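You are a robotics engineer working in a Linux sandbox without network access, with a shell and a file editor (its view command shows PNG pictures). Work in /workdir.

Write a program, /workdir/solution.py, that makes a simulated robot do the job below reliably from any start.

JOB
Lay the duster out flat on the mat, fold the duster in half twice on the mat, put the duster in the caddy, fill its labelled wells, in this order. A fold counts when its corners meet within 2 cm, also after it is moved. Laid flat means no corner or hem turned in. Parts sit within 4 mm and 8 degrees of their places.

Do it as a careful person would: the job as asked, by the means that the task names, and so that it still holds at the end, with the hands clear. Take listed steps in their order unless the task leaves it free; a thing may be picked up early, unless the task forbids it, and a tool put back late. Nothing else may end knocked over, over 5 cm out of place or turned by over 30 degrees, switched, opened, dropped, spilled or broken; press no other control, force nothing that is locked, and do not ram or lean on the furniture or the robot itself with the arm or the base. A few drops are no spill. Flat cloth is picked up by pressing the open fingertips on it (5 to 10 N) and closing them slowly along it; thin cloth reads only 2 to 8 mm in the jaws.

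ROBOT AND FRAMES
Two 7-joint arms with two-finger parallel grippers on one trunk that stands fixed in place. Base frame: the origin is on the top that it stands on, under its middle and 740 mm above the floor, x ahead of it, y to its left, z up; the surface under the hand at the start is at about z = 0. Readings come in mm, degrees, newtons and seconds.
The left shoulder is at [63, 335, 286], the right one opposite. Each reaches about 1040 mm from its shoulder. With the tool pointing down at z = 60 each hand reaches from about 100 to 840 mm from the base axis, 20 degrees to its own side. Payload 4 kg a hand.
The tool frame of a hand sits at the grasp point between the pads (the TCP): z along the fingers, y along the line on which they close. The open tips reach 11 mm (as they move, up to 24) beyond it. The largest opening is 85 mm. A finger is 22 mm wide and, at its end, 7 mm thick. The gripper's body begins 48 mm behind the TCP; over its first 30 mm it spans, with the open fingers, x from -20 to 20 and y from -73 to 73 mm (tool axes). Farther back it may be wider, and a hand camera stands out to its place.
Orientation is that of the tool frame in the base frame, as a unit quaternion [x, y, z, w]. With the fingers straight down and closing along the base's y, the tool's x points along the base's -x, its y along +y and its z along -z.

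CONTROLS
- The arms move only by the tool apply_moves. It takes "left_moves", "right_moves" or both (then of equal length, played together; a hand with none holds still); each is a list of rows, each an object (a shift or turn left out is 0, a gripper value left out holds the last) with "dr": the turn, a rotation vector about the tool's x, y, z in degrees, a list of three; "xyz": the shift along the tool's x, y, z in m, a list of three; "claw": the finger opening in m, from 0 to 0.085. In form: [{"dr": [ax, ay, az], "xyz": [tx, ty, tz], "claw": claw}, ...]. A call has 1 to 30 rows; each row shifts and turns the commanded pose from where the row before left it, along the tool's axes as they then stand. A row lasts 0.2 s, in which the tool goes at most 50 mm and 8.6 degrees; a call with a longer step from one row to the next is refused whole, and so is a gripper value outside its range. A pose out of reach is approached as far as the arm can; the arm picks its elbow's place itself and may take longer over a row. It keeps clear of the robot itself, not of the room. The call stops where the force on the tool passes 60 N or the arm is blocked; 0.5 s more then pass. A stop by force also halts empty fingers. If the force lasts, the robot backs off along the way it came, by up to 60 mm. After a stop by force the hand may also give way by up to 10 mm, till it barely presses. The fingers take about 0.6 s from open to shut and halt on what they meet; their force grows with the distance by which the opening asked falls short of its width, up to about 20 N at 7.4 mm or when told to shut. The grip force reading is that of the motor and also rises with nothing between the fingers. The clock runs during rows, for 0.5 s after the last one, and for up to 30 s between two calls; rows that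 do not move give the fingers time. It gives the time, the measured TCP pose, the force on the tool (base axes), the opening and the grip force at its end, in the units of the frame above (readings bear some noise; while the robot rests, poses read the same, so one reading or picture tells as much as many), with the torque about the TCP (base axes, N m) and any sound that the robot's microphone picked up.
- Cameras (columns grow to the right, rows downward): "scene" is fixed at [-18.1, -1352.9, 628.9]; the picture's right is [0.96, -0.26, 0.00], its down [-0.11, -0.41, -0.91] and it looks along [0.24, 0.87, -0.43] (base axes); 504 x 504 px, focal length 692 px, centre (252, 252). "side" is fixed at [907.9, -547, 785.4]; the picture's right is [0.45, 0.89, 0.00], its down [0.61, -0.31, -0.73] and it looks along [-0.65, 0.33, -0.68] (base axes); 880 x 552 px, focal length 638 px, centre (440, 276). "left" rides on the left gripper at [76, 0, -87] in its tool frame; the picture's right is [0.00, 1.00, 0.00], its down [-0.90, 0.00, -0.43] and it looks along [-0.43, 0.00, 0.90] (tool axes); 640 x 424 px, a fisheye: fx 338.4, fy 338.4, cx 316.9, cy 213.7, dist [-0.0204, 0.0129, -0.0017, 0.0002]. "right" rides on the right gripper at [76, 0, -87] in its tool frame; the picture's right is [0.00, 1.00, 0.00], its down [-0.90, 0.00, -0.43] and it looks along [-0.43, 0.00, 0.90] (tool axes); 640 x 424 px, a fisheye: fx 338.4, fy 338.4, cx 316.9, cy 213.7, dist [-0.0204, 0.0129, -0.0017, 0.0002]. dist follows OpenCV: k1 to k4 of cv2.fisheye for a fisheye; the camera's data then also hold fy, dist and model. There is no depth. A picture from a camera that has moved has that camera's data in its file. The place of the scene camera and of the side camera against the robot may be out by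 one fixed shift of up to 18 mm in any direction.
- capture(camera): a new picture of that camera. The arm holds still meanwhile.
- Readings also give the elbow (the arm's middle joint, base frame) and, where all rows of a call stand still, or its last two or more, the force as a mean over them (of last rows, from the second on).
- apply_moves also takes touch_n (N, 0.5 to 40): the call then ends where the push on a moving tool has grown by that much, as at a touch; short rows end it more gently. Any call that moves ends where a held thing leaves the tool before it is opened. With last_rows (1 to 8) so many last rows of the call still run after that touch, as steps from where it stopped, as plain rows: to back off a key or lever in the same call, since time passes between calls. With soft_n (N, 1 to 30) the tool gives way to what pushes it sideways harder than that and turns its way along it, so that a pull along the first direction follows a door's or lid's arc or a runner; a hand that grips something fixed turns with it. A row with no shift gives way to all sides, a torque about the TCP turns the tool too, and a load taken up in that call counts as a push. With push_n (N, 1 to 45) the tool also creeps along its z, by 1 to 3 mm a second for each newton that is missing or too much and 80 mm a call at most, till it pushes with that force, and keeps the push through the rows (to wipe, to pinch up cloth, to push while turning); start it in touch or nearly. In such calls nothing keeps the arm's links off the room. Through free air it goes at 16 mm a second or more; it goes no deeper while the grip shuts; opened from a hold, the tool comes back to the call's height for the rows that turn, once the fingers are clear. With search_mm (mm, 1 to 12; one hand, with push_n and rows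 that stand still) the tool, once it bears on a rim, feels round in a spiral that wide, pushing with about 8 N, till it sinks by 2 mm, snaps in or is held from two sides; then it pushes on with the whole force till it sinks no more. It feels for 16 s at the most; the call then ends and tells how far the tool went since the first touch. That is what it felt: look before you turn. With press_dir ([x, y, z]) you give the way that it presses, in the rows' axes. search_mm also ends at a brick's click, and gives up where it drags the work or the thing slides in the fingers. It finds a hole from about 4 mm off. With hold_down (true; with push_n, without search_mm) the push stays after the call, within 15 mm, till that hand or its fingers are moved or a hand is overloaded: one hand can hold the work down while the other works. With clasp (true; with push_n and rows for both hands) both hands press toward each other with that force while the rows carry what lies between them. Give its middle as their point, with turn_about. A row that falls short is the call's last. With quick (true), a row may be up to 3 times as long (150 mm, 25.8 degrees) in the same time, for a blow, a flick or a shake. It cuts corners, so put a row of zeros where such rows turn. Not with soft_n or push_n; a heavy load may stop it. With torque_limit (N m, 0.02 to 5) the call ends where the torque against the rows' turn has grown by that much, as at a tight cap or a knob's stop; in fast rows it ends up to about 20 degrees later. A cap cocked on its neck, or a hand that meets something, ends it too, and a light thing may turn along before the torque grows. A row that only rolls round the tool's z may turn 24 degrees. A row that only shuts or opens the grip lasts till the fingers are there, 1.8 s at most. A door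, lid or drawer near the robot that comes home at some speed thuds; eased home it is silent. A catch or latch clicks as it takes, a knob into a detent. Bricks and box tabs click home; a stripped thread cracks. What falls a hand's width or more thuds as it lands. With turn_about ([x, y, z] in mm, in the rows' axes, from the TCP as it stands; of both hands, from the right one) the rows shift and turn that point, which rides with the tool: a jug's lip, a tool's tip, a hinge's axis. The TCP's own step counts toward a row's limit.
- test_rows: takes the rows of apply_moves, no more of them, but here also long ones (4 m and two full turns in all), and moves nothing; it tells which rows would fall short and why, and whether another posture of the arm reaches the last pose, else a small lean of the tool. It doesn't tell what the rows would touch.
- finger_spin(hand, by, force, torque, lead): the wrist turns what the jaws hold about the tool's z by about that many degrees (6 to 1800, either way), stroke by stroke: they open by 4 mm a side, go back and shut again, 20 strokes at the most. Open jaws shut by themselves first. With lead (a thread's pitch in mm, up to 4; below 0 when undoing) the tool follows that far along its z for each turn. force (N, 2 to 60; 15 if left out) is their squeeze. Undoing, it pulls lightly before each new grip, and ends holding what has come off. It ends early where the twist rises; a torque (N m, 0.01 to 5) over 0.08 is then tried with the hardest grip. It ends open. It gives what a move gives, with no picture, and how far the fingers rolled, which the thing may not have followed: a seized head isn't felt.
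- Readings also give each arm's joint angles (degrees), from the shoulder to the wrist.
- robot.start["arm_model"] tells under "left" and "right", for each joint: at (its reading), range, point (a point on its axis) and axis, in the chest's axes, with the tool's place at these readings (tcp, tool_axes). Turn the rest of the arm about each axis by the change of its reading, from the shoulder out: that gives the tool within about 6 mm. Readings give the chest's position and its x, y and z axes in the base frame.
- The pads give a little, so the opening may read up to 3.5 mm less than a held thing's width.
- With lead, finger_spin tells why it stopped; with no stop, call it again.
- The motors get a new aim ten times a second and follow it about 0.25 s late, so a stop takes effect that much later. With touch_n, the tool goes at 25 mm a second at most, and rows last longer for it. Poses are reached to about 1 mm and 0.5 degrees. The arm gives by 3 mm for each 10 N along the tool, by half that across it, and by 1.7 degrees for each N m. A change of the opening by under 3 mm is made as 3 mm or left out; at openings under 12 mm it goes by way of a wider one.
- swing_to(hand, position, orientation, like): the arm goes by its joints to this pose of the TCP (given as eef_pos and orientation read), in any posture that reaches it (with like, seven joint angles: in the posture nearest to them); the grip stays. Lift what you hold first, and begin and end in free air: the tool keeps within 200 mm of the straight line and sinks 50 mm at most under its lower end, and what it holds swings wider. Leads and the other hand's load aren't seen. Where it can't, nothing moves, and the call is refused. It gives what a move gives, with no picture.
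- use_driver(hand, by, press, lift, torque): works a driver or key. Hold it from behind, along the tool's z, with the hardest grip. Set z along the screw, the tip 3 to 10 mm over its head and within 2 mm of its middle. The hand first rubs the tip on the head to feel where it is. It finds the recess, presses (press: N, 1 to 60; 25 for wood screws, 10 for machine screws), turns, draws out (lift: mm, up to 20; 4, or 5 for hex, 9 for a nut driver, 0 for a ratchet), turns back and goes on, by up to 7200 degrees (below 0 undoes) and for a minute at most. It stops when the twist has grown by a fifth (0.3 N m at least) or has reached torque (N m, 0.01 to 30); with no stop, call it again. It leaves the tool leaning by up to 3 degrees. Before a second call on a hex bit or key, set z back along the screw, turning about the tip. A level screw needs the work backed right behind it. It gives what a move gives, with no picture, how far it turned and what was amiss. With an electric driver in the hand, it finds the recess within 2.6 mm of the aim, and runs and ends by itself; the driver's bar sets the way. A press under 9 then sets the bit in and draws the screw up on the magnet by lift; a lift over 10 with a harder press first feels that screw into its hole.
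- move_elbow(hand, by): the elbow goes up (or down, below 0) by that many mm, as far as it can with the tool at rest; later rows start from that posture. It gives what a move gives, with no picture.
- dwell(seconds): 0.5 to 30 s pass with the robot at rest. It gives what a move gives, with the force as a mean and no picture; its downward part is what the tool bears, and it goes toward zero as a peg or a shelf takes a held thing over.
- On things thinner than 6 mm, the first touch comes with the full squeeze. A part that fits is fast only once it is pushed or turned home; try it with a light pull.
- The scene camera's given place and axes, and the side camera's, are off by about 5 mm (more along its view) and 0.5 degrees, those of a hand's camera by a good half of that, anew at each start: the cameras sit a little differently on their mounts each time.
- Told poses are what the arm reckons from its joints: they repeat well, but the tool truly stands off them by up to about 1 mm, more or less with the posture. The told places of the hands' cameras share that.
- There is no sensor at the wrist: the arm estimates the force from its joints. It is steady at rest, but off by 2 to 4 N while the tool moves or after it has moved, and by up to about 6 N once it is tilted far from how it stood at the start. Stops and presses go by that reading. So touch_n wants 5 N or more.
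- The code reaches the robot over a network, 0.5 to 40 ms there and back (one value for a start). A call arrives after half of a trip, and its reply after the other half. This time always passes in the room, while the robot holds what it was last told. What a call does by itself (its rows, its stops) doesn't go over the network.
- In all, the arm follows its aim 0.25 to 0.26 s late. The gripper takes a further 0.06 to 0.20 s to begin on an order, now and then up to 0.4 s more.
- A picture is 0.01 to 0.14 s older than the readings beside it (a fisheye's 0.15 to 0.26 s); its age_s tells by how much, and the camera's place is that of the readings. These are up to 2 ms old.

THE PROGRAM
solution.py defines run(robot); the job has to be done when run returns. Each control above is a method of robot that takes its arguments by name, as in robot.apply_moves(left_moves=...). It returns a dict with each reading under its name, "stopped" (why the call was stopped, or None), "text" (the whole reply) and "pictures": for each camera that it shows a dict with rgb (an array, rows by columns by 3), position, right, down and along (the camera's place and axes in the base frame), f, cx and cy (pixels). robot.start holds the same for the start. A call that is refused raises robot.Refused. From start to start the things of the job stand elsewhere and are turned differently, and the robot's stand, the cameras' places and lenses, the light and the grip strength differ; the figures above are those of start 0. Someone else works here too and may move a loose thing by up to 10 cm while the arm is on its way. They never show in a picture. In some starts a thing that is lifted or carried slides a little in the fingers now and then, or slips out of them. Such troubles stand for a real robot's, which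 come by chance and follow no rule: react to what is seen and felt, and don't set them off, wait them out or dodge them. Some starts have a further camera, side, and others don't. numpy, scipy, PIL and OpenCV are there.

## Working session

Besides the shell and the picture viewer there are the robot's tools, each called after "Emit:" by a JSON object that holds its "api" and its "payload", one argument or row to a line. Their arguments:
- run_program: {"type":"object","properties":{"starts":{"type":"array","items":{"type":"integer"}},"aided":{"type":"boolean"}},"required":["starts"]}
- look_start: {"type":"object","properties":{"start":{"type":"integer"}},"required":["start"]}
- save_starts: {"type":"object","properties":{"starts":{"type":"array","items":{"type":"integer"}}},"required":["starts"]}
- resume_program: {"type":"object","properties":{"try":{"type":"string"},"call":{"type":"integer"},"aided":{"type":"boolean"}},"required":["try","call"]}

Start 0 reads:
clock: 0.0
left_eef_pos: [543.2, -6.2, 289.9]
left_orientation: [0.0, 1.0, 0.0, 0.0]
left_wrist_force: [0.0, 0.0, 0.0]
left_torque: [0.0, 0.0, 0.0]
left_finger_gap: 85.2
left_grip_force: 0.0
left_joint angles: [29.4, 41.5, -13.3, 49.9, 8.8, 89.4, 140.6]
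left_elbow: [305.0, 199.0, 602.0]
right_eef_pos: [468.8, -579.8, 261.8]
right_orientation: [0.0, 1.0, 0.0, 0.001]
right_wrist_force: [0.0, 0.0, 0.0]
right_torque: [0.0, 0.0, 0.0]
right_finger_gap: 85.2
right_grip_force: 0.1
right_joint angles: [-15.8, 26.0, 24.4, 83.1, -10.9, 73.2, -138.8]
right_elbow: [238.1, -387.0, 662.9]
chest position: [-0.1, -0.2, 285.9]
chest axes: [[1.0, 0.0, 0.0], [0.0, 1.0, 0.0], [0.0, 0.0, 1.0]]
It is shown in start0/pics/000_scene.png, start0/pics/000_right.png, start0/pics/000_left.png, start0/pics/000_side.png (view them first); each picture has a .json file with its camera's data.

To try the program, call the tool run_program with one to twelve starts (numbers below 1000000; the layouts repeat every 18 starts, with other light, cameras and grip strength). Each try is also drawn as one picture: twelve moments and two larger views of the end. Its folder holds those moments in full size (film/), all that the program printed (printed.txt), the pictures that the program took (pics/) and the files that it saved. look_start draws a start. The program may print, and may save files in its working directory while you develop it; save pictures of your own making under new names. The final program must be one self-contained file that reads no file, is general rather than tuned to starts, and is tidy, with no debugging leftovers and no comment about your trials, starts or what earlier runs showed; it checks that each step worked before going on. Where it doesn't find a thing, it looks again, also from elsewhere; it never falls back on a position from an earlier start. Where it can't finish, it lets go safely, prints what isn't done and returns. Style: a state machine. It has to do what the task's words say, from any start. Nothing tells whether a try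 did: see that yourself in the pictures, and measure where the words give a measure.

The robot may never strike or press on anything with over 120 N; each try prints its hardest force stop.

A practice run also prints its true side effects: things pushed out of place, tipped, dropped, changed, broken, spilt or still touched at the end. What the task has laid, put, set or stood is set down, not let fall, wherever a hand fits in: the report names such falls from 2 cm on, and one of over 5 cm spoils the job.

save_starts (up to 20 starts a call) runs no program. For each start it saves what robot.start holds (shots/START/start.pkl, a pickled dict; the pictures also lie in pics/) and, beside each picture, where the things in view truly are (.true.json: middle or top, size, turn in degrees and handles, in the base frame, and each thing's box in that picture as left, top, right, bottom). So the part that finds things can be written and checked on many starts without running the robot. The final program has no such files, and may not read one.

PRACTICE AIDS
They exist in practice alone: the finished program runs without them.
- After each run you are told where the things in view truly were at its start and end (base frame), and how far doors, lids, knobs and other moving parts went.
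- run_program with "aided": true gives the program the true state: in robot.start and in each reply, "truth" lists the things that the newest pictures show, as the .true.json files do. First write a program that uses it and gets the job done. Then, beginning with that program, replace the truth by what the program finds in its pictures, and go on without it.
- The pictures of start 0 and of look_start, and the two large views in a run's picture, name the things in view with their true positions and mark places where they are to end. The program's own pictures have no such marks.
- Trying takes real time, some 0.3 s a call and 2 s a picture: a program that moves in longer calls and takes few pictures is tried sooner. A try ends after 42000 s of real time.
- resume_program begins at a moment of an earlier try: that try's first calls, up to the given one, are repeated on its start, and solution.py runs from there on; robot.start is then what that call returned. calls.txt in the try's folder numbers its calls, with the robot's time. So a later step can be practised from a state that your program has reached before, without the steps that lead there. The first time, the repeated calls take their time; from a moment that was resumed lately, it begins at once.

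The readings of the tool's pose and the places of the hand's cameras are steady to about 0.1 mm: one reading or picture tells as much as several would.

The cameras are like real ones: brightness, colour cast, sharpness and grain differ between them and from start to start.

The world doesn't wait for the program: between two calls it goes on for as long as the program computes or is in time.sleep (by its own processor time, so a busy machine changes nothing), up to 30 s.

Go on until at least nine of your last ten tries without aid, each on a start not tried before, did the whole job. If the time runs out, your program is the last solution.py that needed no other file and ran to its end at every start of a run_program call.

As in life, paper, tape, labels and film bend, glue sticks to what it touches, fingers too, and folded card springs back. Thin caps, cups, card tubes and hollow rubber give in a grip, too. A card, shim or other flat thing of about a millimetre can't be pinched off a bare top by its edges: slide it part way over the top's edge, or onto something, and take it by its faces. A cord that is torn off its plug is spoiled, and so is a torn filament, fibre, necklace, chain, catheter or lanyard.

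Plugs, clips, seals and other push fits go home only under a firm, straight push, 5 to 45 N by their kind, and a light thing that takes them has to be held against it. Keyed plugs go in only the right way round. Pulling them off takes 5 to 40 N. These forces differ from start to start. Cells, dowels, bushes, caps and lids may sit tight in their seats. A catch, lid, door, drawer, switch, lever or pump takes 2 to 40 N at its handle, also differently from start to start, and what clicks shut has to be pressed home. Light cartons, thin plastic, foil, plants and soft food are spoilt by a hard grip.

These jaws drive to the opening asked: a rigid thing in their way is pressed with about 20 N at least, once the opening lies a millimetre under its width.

```bash
cd /workdir; ls -laR . | head -50; cat start0/pics/*.json; nproc; free -g; python3 -V; pip list 2>/dev/null
```

```text
.:
total 16
drwxr-xr-x  4 agent agent 4096 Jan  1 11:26 .
drwxr-xr-x 22 root  root  4096 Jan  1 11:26 ..
drwxr-xr-x  2 agent agent 4096 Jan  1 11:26 pics
drwxr-xr-x  3 agent agent 4096 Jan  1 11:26 start0

./pics:
total 8
drwxr-xr-x 2 agent agent 4096 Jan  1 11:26 .
drwxr-xr-x 4 agent agent 4096 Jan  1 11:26 ..

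./start0:
total 12
drwxr-xr-x 3 agent agent 4096 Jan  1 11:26 .
drwxr-xr-x 4 agent agent 4096 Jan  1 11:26 ..
drwxr-xr-x 2 agent agent 4096 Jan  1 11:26 pics

./start0/pics:
total 1864
drwxr-xr-x 2 agent agent   4096 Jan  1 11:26 .
drwxr-xr-x 3 agent agent   4096 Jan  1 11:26 ..
-rw-r--r-- 1 agent agent    270 Jan  1  1970 000_left.json
-rw-r--r-- 1 agent agent 379969 Jan  1  1970 000_left.png
-rw-r--r-- 1 agent agent    269 Jan  1  1970 000_right.json
-rw-r--r-- 1 agent agent 419192 Jan  1  1970 000_right.png
-rw-r--r-- 1 agent agent    196 Jan  1  1970 000_scene.json
-rw-r--r-- 1 agent agent 388825 Jan  1  1970 000_scene.png
-rw-r--r-- 1 agent agent    194 Jan  1  1970 000_side.json
-rw-r--r-- 1 agent agent 688608 Jan  1  1970 000_side.png
{"position": [468.0, -6.9, 376.3], "right": [0.0014, 1.0, -0.0006], "down": [0.9026, -0.0011, 0.4305], "along": [0.4305, -0.0011, -0.9026], "f": 338.4, "cx": 316.9, "cy": 213.7, "fy": 338.4, "dist": [-0.0204, 0.0129, -0.0017, 0.0002], "model": "fisheye", "age_s": 0.204}{"position": [392.9, -579.7, 348.8], "right": [0.0009, 1.0, -0.0017], "down": [0.902, -0.0001, 0.4318], "along": [0.4318, -0.002, -0.902], "f": 338.4, "cx": 316.9, "cy": 213.7, "fy": 338.4, "dist": [-0.0204, 0.0129, -0.0017, 0.0002], "model": "fisheye", "age_s": 0.236}{"position": [-18.1, -1352.9, 628.9], "right": [0.9643, -0.2648, 0.0], "down": [-0.1126, -0.4101, -0.905], "along": [0.2397, 0.8727, -0.4253], "f": 692.4, "cx": 252.0, "cy": 252.0, "age_s": 0.102}{"position": [907.9, -547.0, 785.4], "right": [0.4493, 0.8934, 0.0], "down": [0.6112, -0.3074, -0.7293], "along": [-0.6515, 0.3277, -0.6842], "f": 638.5, "cx": 440.0, "cy": 276.0, "age_s": 0.09}2
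               total        used        free      shared  buff/cache   available
Mem:               3           0           3           0           0           3
Swap:              0           0           0
Python 3.13.15
```

View /workdir/start0/pics/000_scene.png

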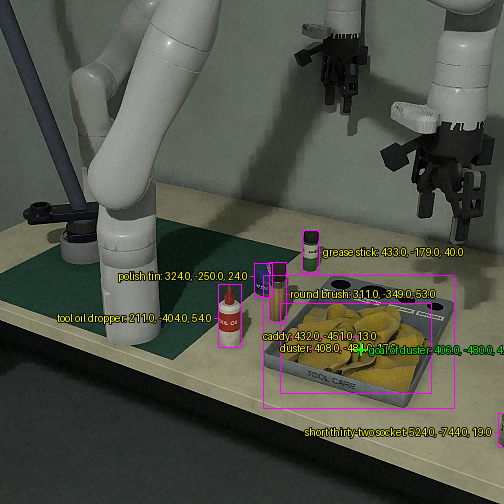

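View /workdir/start0/pics/000_side.png

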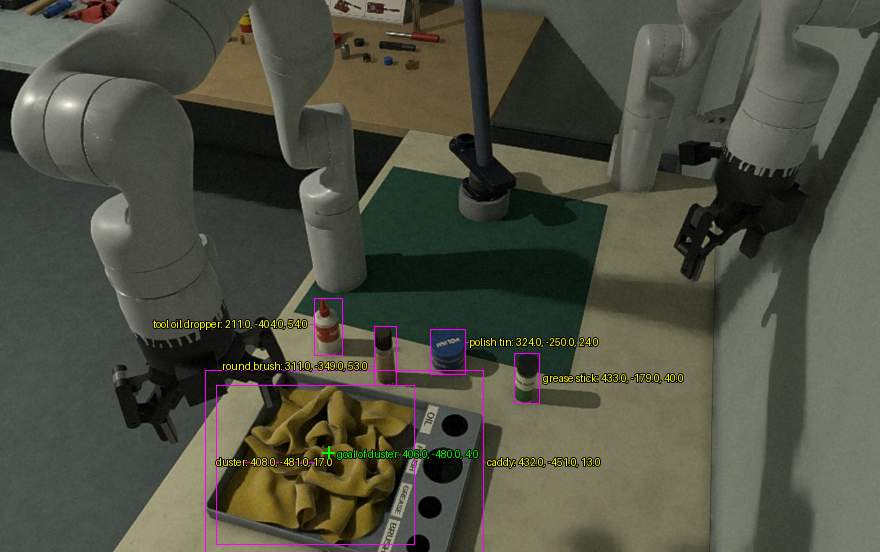

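View /workdir/start0/pics/000_left.png

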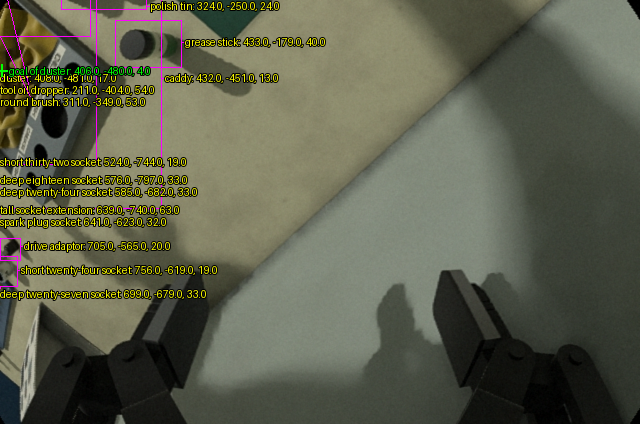

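View /workdir/start0/pics/000_right.png

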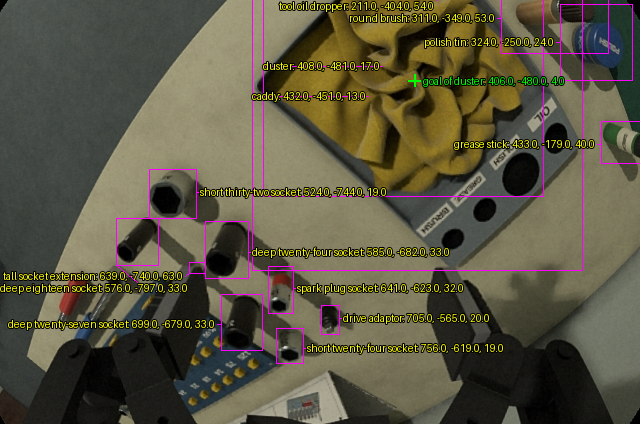

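Emit:
{"api": "save_starts", "payload": {
  "starts": [0,1,2,3,4,5,6,7,8,9,10,11,12,13,14,15,16,17]
}}

```text
shots/0: start.pkl, pics/000_scene.true.json, pics/000_right.true.json, pics/000_left.true.json, pics/000_side.true.json
shots/1: start.pkl, pics/000_scene.true.json, pics/000_right.true.json, pics/000_left.true.json, pics/000_side.true.json
shots/2: start.pkl, pics/000_scene.true.json, pics/000_right.true.json, pics/000_left.true.json, pics/000_side.true.json
shots/3: start.pkl, pics/000_scene.true.json, pics/000_right.true.json, pics/000_left.true.json, pics/000_side.true.json
shots/4: start.pkl, pics/000_scene.true.json, pics/000_right.true.json, pics/000_left.true.json, pics/000_side.true.json
shots/5: start.pkl, pics/000_scene.true.json, pics/000_right.true.json, pics/000_left.true.json, pics/000_side.true.json
shots/6: start.pkl, pics/000_scene.true.json, pics/000_right.true.json, pics/000_left.true.json, pics/000_side.true.json
shots/7: start.pkl, pics/000_scene.true.json, pics/000_right.true.json, pics/000_left.true.json, pics/000_side.true.json
shots/8: start.pkl, pics/000_scene.true.json, pics/000_right.true.json, pics/000_left.true.json, pics/000_side.true.json
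shots/9: start.pkl, pics/000_scene.true.json, pics/000_right.true.json, pics/000_left.true.json, pics/000_side.true.json
shots/10: start.pkl, pics/000_scene.true.json, pics/000_right.true.json, pics/000_left.true.json, pics/000_side.true.json
shots/11: start.pkl, pics/000_scene.true.json, pics/000_right.true.json, pics/000_left.true.json, pics/000_side.true.json
shots/12: start.pkl, pics/000_scene.true.json, pics/000_right.true.json, pics/000_left.true.json, pics/000_side.true.json
shots/13: start.pkl, pics/000_scene.true.json, pics/000_right.true.json, pics/000_left.true.json, pics/000_side.true.json
shots/14: start.pkl, pics/000_scene.true.json, pics/000_right.true.json, pics/000_left.true.json, pics/000_side.true.json
shots/15: start.pkl, pics/000_scene.true.json, pics/000_right.true.json, pics/000_left.true.json, pics/000_side.true.json
shots/16: start.pkl, pics/000_scene.true.json, pics/000_right.true.json, pics/000_left.true.json, pics/000_side.true.json
shots/17: start.pkl, pics/000_scene.true.json, pics/000_right.true.json, pics/000_left.true.json, pics/000_side.true.json
```

```bash
cd /workdir; ls -R shots/0; cat shots/0/pics/000_right.true.json; echo; cat shots/0/pics/000_side.true.json; python3 -c "
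import pickle
d=pickle.load(open('shots/0/start.pkl','rb'))
for k,v in d.items():
    if k=='pictures':
        for c,p in v.items(): print(c,{a:(b if a!='rgb' else b.shape) for a,b in p.items()})
    else: print(k,':',v)
"
```

```text
shots/0:
pics
start.pkl

shots/0/pics:
000_left.json
000_left.png
000_left.true.json
000_right.json
000_right.png
000_right.true.json
000_scene.json
000_scene.png
000_scene.true.json
000_side.json
000_side.png
000_side.true.json
{"time_s": 0.0, "things": [{"name": "duster", "centre": [408.0, -481.0, 17.0], "corners": [[384.0, -338.0, 5.0], [263.0, -501.0, 12.0], [415.0, -634.0, 5.0], [528.0, -479.0, 5.0]], "top_z": 55.0, "own_corners": [[263.0, -501.0, 12.0], [415.0, -634.0, 5.0], [525.0, -516.0, 5.0], [384.0, -338.0, 5.0]], "lies_open": 0.34, "box": [263, -58, 543, 196]}, {"name": "mat", "top": [110.0, -103.0, 2.0], "size": [464.0, 464.0], "yaw": 45.0}, {"name": "caddy", "top": [406.0, -480.0, 4.0], "size": [224.0, 224.0], "yaw": 48.0}, {"name": "caddy", "centre": [432.0, -451.0, 13.0], "size": [232.0, 310.0, 26.0], "yaw": -42.0, "tilt": 0, "foot_top_z": [0.0, 26.0], "box": [252, -77, 582, 270]}, {"name": "tool oil dropper", "centre": [211.0, -404.0, 54.0], "size": [35.0, 35.0, 108.0], "yaw": 60.0, "tilt": 0, "foot_top_z": [0.0, 108.0], "box": [440, -142, 576, -30]}, {"name": "polish tin", "centre": [324.0, -250.0, 24.0], "size": [52.0, 52.0, 46.0], "yaw": -98.0, "tilt": 3, "foot_top_z": [-1.0, 49.0], "box": [560, 4, 632, 80]}, {"name": "grease stick", "centre": [433.0, -179.0, 40.0], "size": [30.0, 30.0, 80.0], "yaw": -55.0, "tilt": 0, "foot_top_z": [0.0, 80.0], "box": [601, 121, 657, 163]}, {"name": "round brush", "centre": [311.0, -349.0, 53.0], "size": [26.0, 26.0, 106.0], "yaw": -49.0, "tilt": 0, "foot_top_z": [0.0, 106.0], "box": [501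, -35, 608, 53]}, {"name": "deep twenty-four socket", "centre": [585.0, -682.0, 33.0], "size": [34.0, 34.0, 66.0], "yaw": -57.0, "tilt": 0, "foot_top_z": [0.0, 66.0], "box": [205, 221, 248, 278]}, {"name": "spark plug socket", "centre": [641.0, -623.0, 32.0], "size": [23.0, 23.0, 64.0], "yaw": -66.0, "tilt": 0, "foot_top_z": [0.0, 64.0], "box": [268, 266, 293, 313]}, {"name": "short thirty-two socket", "centre": [524.0, -744.0, 19.0], "size": [44.0, 44.0, 38.0], "yaw": 151.0, "tilt": 0, "foot_top_z": [0.0, 38.0], "box": [149, 169, 196, 218]}, {"name": "tall socket extension", "centre": [639.0, -740.0, 63.0], "size": [23.0, 23.0, 125.0], "yaw": -75.0, "tilt": 0, "foot_top_z": [0.0, 125.0], "box": [189, 262, 205, 273]}, {"name": "deep eighteen socket", "centre": [576.0, -797.0, 33.0], "size": [26.0, 26.0, 66.0], "yaw": 165.0, "tilt": 0, "foot_top_z": [0.0, 66.0], "box": [116, 218, 158, 265]}, {"name": "drive adaptor", "centre": [705.0, -565.0, 20.0], "size": [23.0, 23.0, 40.0], "yaw": -58.0, "tilt": 0, "foot_top_z": [0.0, 40.0], "box": [321, 305, 339, 334]}, {"name": "deep twenty-seven socket", "centre": [699.0, -679.0, 33.0], "size": [38.0, 38.0, 66.0], "yaw": -60.0, "tilt": 0, "foot_top_z": [0.0, 66.0], "box": [221, 294, 262, 350]}, {"name": "short twenty-four socket", "centre": [756.0, -619.0, 19.0], "size": [34.0, 34.0, 38.0], "yaw": 175.0, "tilt": 0, "foot_top_z": [0.0, 38.0], "box": [276, 328, 303, 363]}]}
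{"time_s": 0.0, "things": [{"name": "duster", "centre": [408.0, -481.0, 17.0], "corners": [[384.0, -338.0, 5.0], [263.0, -501.0, 12.0], [415.0, -634.0, 5.0], [528.0, -479.0, 5.0]], "top_z": 55.0, "own_corners": [[263.0, -501.0, 12.0], [415.0, -634.0, 5.0], [525.0, -516.0, 5.0], [384.0, -338.0, 5.0]], "lies_open": 0.34, "box": [216, 385, 414, 544]}, {"name": "mat", "top": [110.0, -103.0, 2.0], "size": [464.0, 464.0], "yaw": 45.0}, {"name": "caddy", "top": [406.0, -480.0, 4.0], "size": [224.0, 224.0], "yaw": 48.0}, {"name": "caddy", "centre": [432.0, -451.0, 13.0], "size": [232.0, 310.0, 26.0], "yaw": -42.0, "tilt": 0, "foot_top_z": [0.0, 26.0], "box": [205, 370, 483, 552]}, {"name": "tool oil dropper", "centre": [211.0, -404.0, 54.0], "size": [35.0, 35.0, 108.0], "yaw": 60.0, "tilt": 0, "foot_top_z": [0.0, 108.0], "box": [314, 298, 342, 355]}, {"name": "polish tin", "centre": [324.0, -250.0, 24.0], "size": [52.0, 52.0, 46.0], "yaw": -98.0, "tilt": 3, "foot_top_z": [-1.0, 49.0], "box": [430, 329, 465, 374]}, {"name": "grease stick", "centre": [433.0, -179.0, 40.0], "size": [30.0, 30.0, 80.0], "yaw": -55.0, "tilt": 0, "foot_top_z": [0.0, 80.0], "box": [514, 353, 539, 403]}, {"name": "round brush", "centre": [311.0, -349.0, 53.0], "size": [26.0, 26.0, 106.0], "yaw": -49.0, "tilt": 0, "foot_top_z": [0.0, 106.0], "box": [374, 326, 396, 385]}, {"name": "deep twenty-four socket", "centre": [585.0, -682.0, 33.0], "size": [34.0, 34.0, 66.0], "yaw": -57.0, "tilt": 0, "foot_top_z": [0.0, 66.0]}, {"name": "spark plug socket", "centre": [641.0, -623.0, 32.0], "size": [23.0, 23.0, 64.0], "yaw": -66.0, "tilt": 0, "foot_top_z": [0.0, 64.0]}, {"name": "short thirty-two socket", "centre": [524.0, -744.0, 19.0], "size": [44.0, 44.0, 38.0], "yaw": 151.0, "tilt": 0, "foot_top_z": [0.0, 38.0]},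 {"name": "tall socket extension", "centre": [639.0, -740.0, 63.0], "size": [23.0, 23.0, 125.0], "yaw": -75.0, "tilt": 0, "foot_top_z": [0.0, 125.0]}, {"name": "deep eighteen socket", "centre": [576.0, -797.0, 33.0], "size": [26.0, 26.0, 66.0], "yaw": 165.0, "tilt": 0, "foot_top_z": [0.0, 66.0]}, {"name": "drive adaptor", "centre": [705.0, -565.0, 20.0], "size": [23.0, 23.0, 40.0], "yaw": -58.0, "tilt": 0, "foot_top_z": [0.0, 40.0]}, {"name": "deep twenty-seven socket", "centre": [699.0, -679.0, 33.0], "size": [38.0, 38.0, 66.0], "yaw": -60.0, "tilt": 0, "foot_top_z": [0.0, 66.0]}, {"name": "short twenty-four socket", "centre": [756.0, -619.0, 19.0], "size": [34.0, 34.0, 38.0], "yaw": 175.0, "tilt": 0, "foot_top_z": [0.0, 38.0]}]}stopped : None
text : clock: 0.0
left_eef_pos: [543.2, -6.2, 289.9]
left_orientation: [0.0, 1.0, 0.0, 0.0]
left_wrist_force: [0.0, 0.0, 0.0]
left_torque: [0.0, 0.0, 0.0]
left_finger_gap: 85.2
left_grip_force: 0.0
left_joint angles: [29.4, 41.5, -13.3, 49.9, 8.8, 89.4, 140.6]
left_elbow: [305.0, 199.0, 602.0]
right_eef_pos: [468.8, -579.8, 261.8]
right_orientation: [0.0, 1.0, 0.0, 0.001]
right_wrist_force: [0.0, 0.0, 0.0]
right_torque: [0.0, 0.0, 0.0]
right_finger_gap: 85.2
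right_grip_force: 0.1
right_joint angles: [-15.8, 26.0, 24.4, 83.1, -10.9, 73.2, -138.8]
right_elbow: [238.1, -387.0, 662.9]
chest position: [-0.1, -0.2, 285.9]
chest axes: [[1.0, 0.0, 0.0], [0.0, 1.0, 0.0], [0.0, 0.0, 1.0]]
clock : 0.0
left_eef_pos : [543.2, -6.2, 289.9]
left_orientation : [0.0, 1.0, 0.0, 0.0]
left_wrist_force : [0.0, 0.0, 0.0]
left_torque : [0.0, 0.0, 0.0]
left_finger_gap : 85.2
left_grip_force : 0.0
left_joint angles : [29.4, 41.5, -13.3, 49.9, 8.8, 89.4, 140.6]
left_elbow : [305.0, 199.0, 602.0]
right_eef_pos : [468.8, -579.8, 261.8]
right_orientation : [0.0, 1.0, 0.0, 0.001]
right_wrist_force : [0.0, 0.0, 0.0]
right_torque : [0.0, 0.0, 0.0]
right_finger_gap : 85.2
right_grip_force : 0.1
right_joint angles : [-15.8, 26.0, 24.4, 83.1, -10.9, 73.2, -138.8]
right_elbow : [238.1, -387.0, 662.9]
chest position : [-0.1, -0.2, 285.9]
chest axes : [[1.0, 0.0, 0.0], [0.0, 1.0, 0.0], [0.0, 0.0, 1.0]]
scene {'position': array([  -18.1, -1352.9,   628.9]), 'right': array([ 0.9643, -0.2648,  0.    ]), 'down': array([-0.1126, -0.4101, -0.905 ]), 'along': array([ 0.2397,  0.8727, -0.4253]), 'f': 692.4, 'cx': 252.0, 'cy': 252.0, 'age_s': 0.102, 'rgb': (504, 504, 3)}
right {'position': array([ 392.9, -579.7,  348.8]), 'right': array([ 9.0e-04,  1.0e+00, -1.7e-03]), 'down': array([ 9.020e-01, -1.000e-04,  4.318e-01]), 'along': array([ 0.4318, -0.002 , -0.902 ]), 'f': 338.4, 'cx': 316.9, 'cy': 213.7, 'fy': 338.4, 'dist': array([-0.0204,  0.0129, -0.0017,  0.0002]), 'model': 'fisheye', 'age_s': 0.236, 'rgb': (424, 640, 3)}
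left {'position': array([468. ,  -6.9, 376.3]), 'right': array([ 1.4e-03,  1.0e+00, -6.0e-04]), 'down': array([ 0.9026, -0.0011,  0.4305]), 'along': array([ 0.4305, -0.0011, -0.9026]), 'f': 338.4, 'cx': 316.9, 'cy': 213.7, 'fy': 338.4, 'dist': array([-0.0204,  0.0129, -0.0017,  0.0002]), 'model': 'fisheye', 'age_s': 0.204, 'rgb': (424, 640, 3)}
side {'position': array([ 907.9, -547. ,  785.4]), 'right': array([0.4493, 0.8934, 0.    ]), 'down': array([ 0.6112, -0.3074, -0.7293]), 'along': array([-0.6515,  0.3277, -0.6842]), 'f': 638.5, 'cx': 440.0, 'cy': 276.0, 'age_s': 0.09, 'rgb': (552, 880, 3)}
arm_model : {'left': {'at': [29.36, 41.5, -13.25, 49.91, 8.76, 89.37, 140.57], 'range': [[-175.0, 175.0], [-126.0, 126.0], [-175.0, 175.0], [2.0, 145.0], [-175.0, 175.0], [-117.0, 117.0], [-175.0, 175.0]], 'point': [[60.0, 330.0, -128.3], [62.6, 334.7, 0.0], [187.3, 271.9, 157.6], [304.8, 198.7, 316.1], [461.7, 61.3, 314.7], [543.4, -6.1, 313.6], [543.3, -6.2, 146.1]], 'axis': [[0.0, 0.0, -1.0], [0.4903, 0.8716, 0.0], [0.5776, -0.3249, 0.7489], [0.6269, 0.7642, -0.1519], [0.772, -0.6355, -0.0112], [0.6356, 0.7721, 0.0003], [0.0001, 0.0004, -1.0]], 'slides': [False, False, False, False, False, False, False], 'tcp': [543.3, -6.1, 4.1], 'tool_axes': [[-1.0, 0.0005, -0.0001], [0.0005, 1.0, 0.0004], [0.0001, 0.0004, -1.0]]}, 'right': {'at': [-15.83, 25.95, 24.43, 83.14, -10.93, 73.17, -138.78], 'range': [[-175.0, 175.0], [-126.0, 126.0], [-175.0, 175.0], [2.0, 145.0], [-175.0, 175.0], [-117.0, 117.0], [-175.0, 175.0]], 'point': [[60.0, -330.0, -128.3], [58.5, -335.2, 0.0], [145.4, -366.4, 189.2], [237.8, -386.6, 377.2], [391.8, -513.2, 316.0], [468.2, -579.9, 285.5], [468.6, -579.8, 118.0]], 'axis': [[0.0, 0.0, 1.0], [0.2727, 0.9621, 0.0], [-0.421, 0.1193, -0.8992], [0.6061, 0.7745,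 -0.181], [-0.7203, 0.631, 0.2881], [0.6591, 0.7521, 0.0006], [-0.0015, 0.0005, 1.0]], 'slides': [False, False, False, False, False, False, False], 'tcp': [468.8, -579.9, -24.0], 'tool_axes': [[-1.0, 0.0001, -0.0015], [0.0001, 1.0, -0.0005], [0.0015, -0.0005, -1.0]]}}
```

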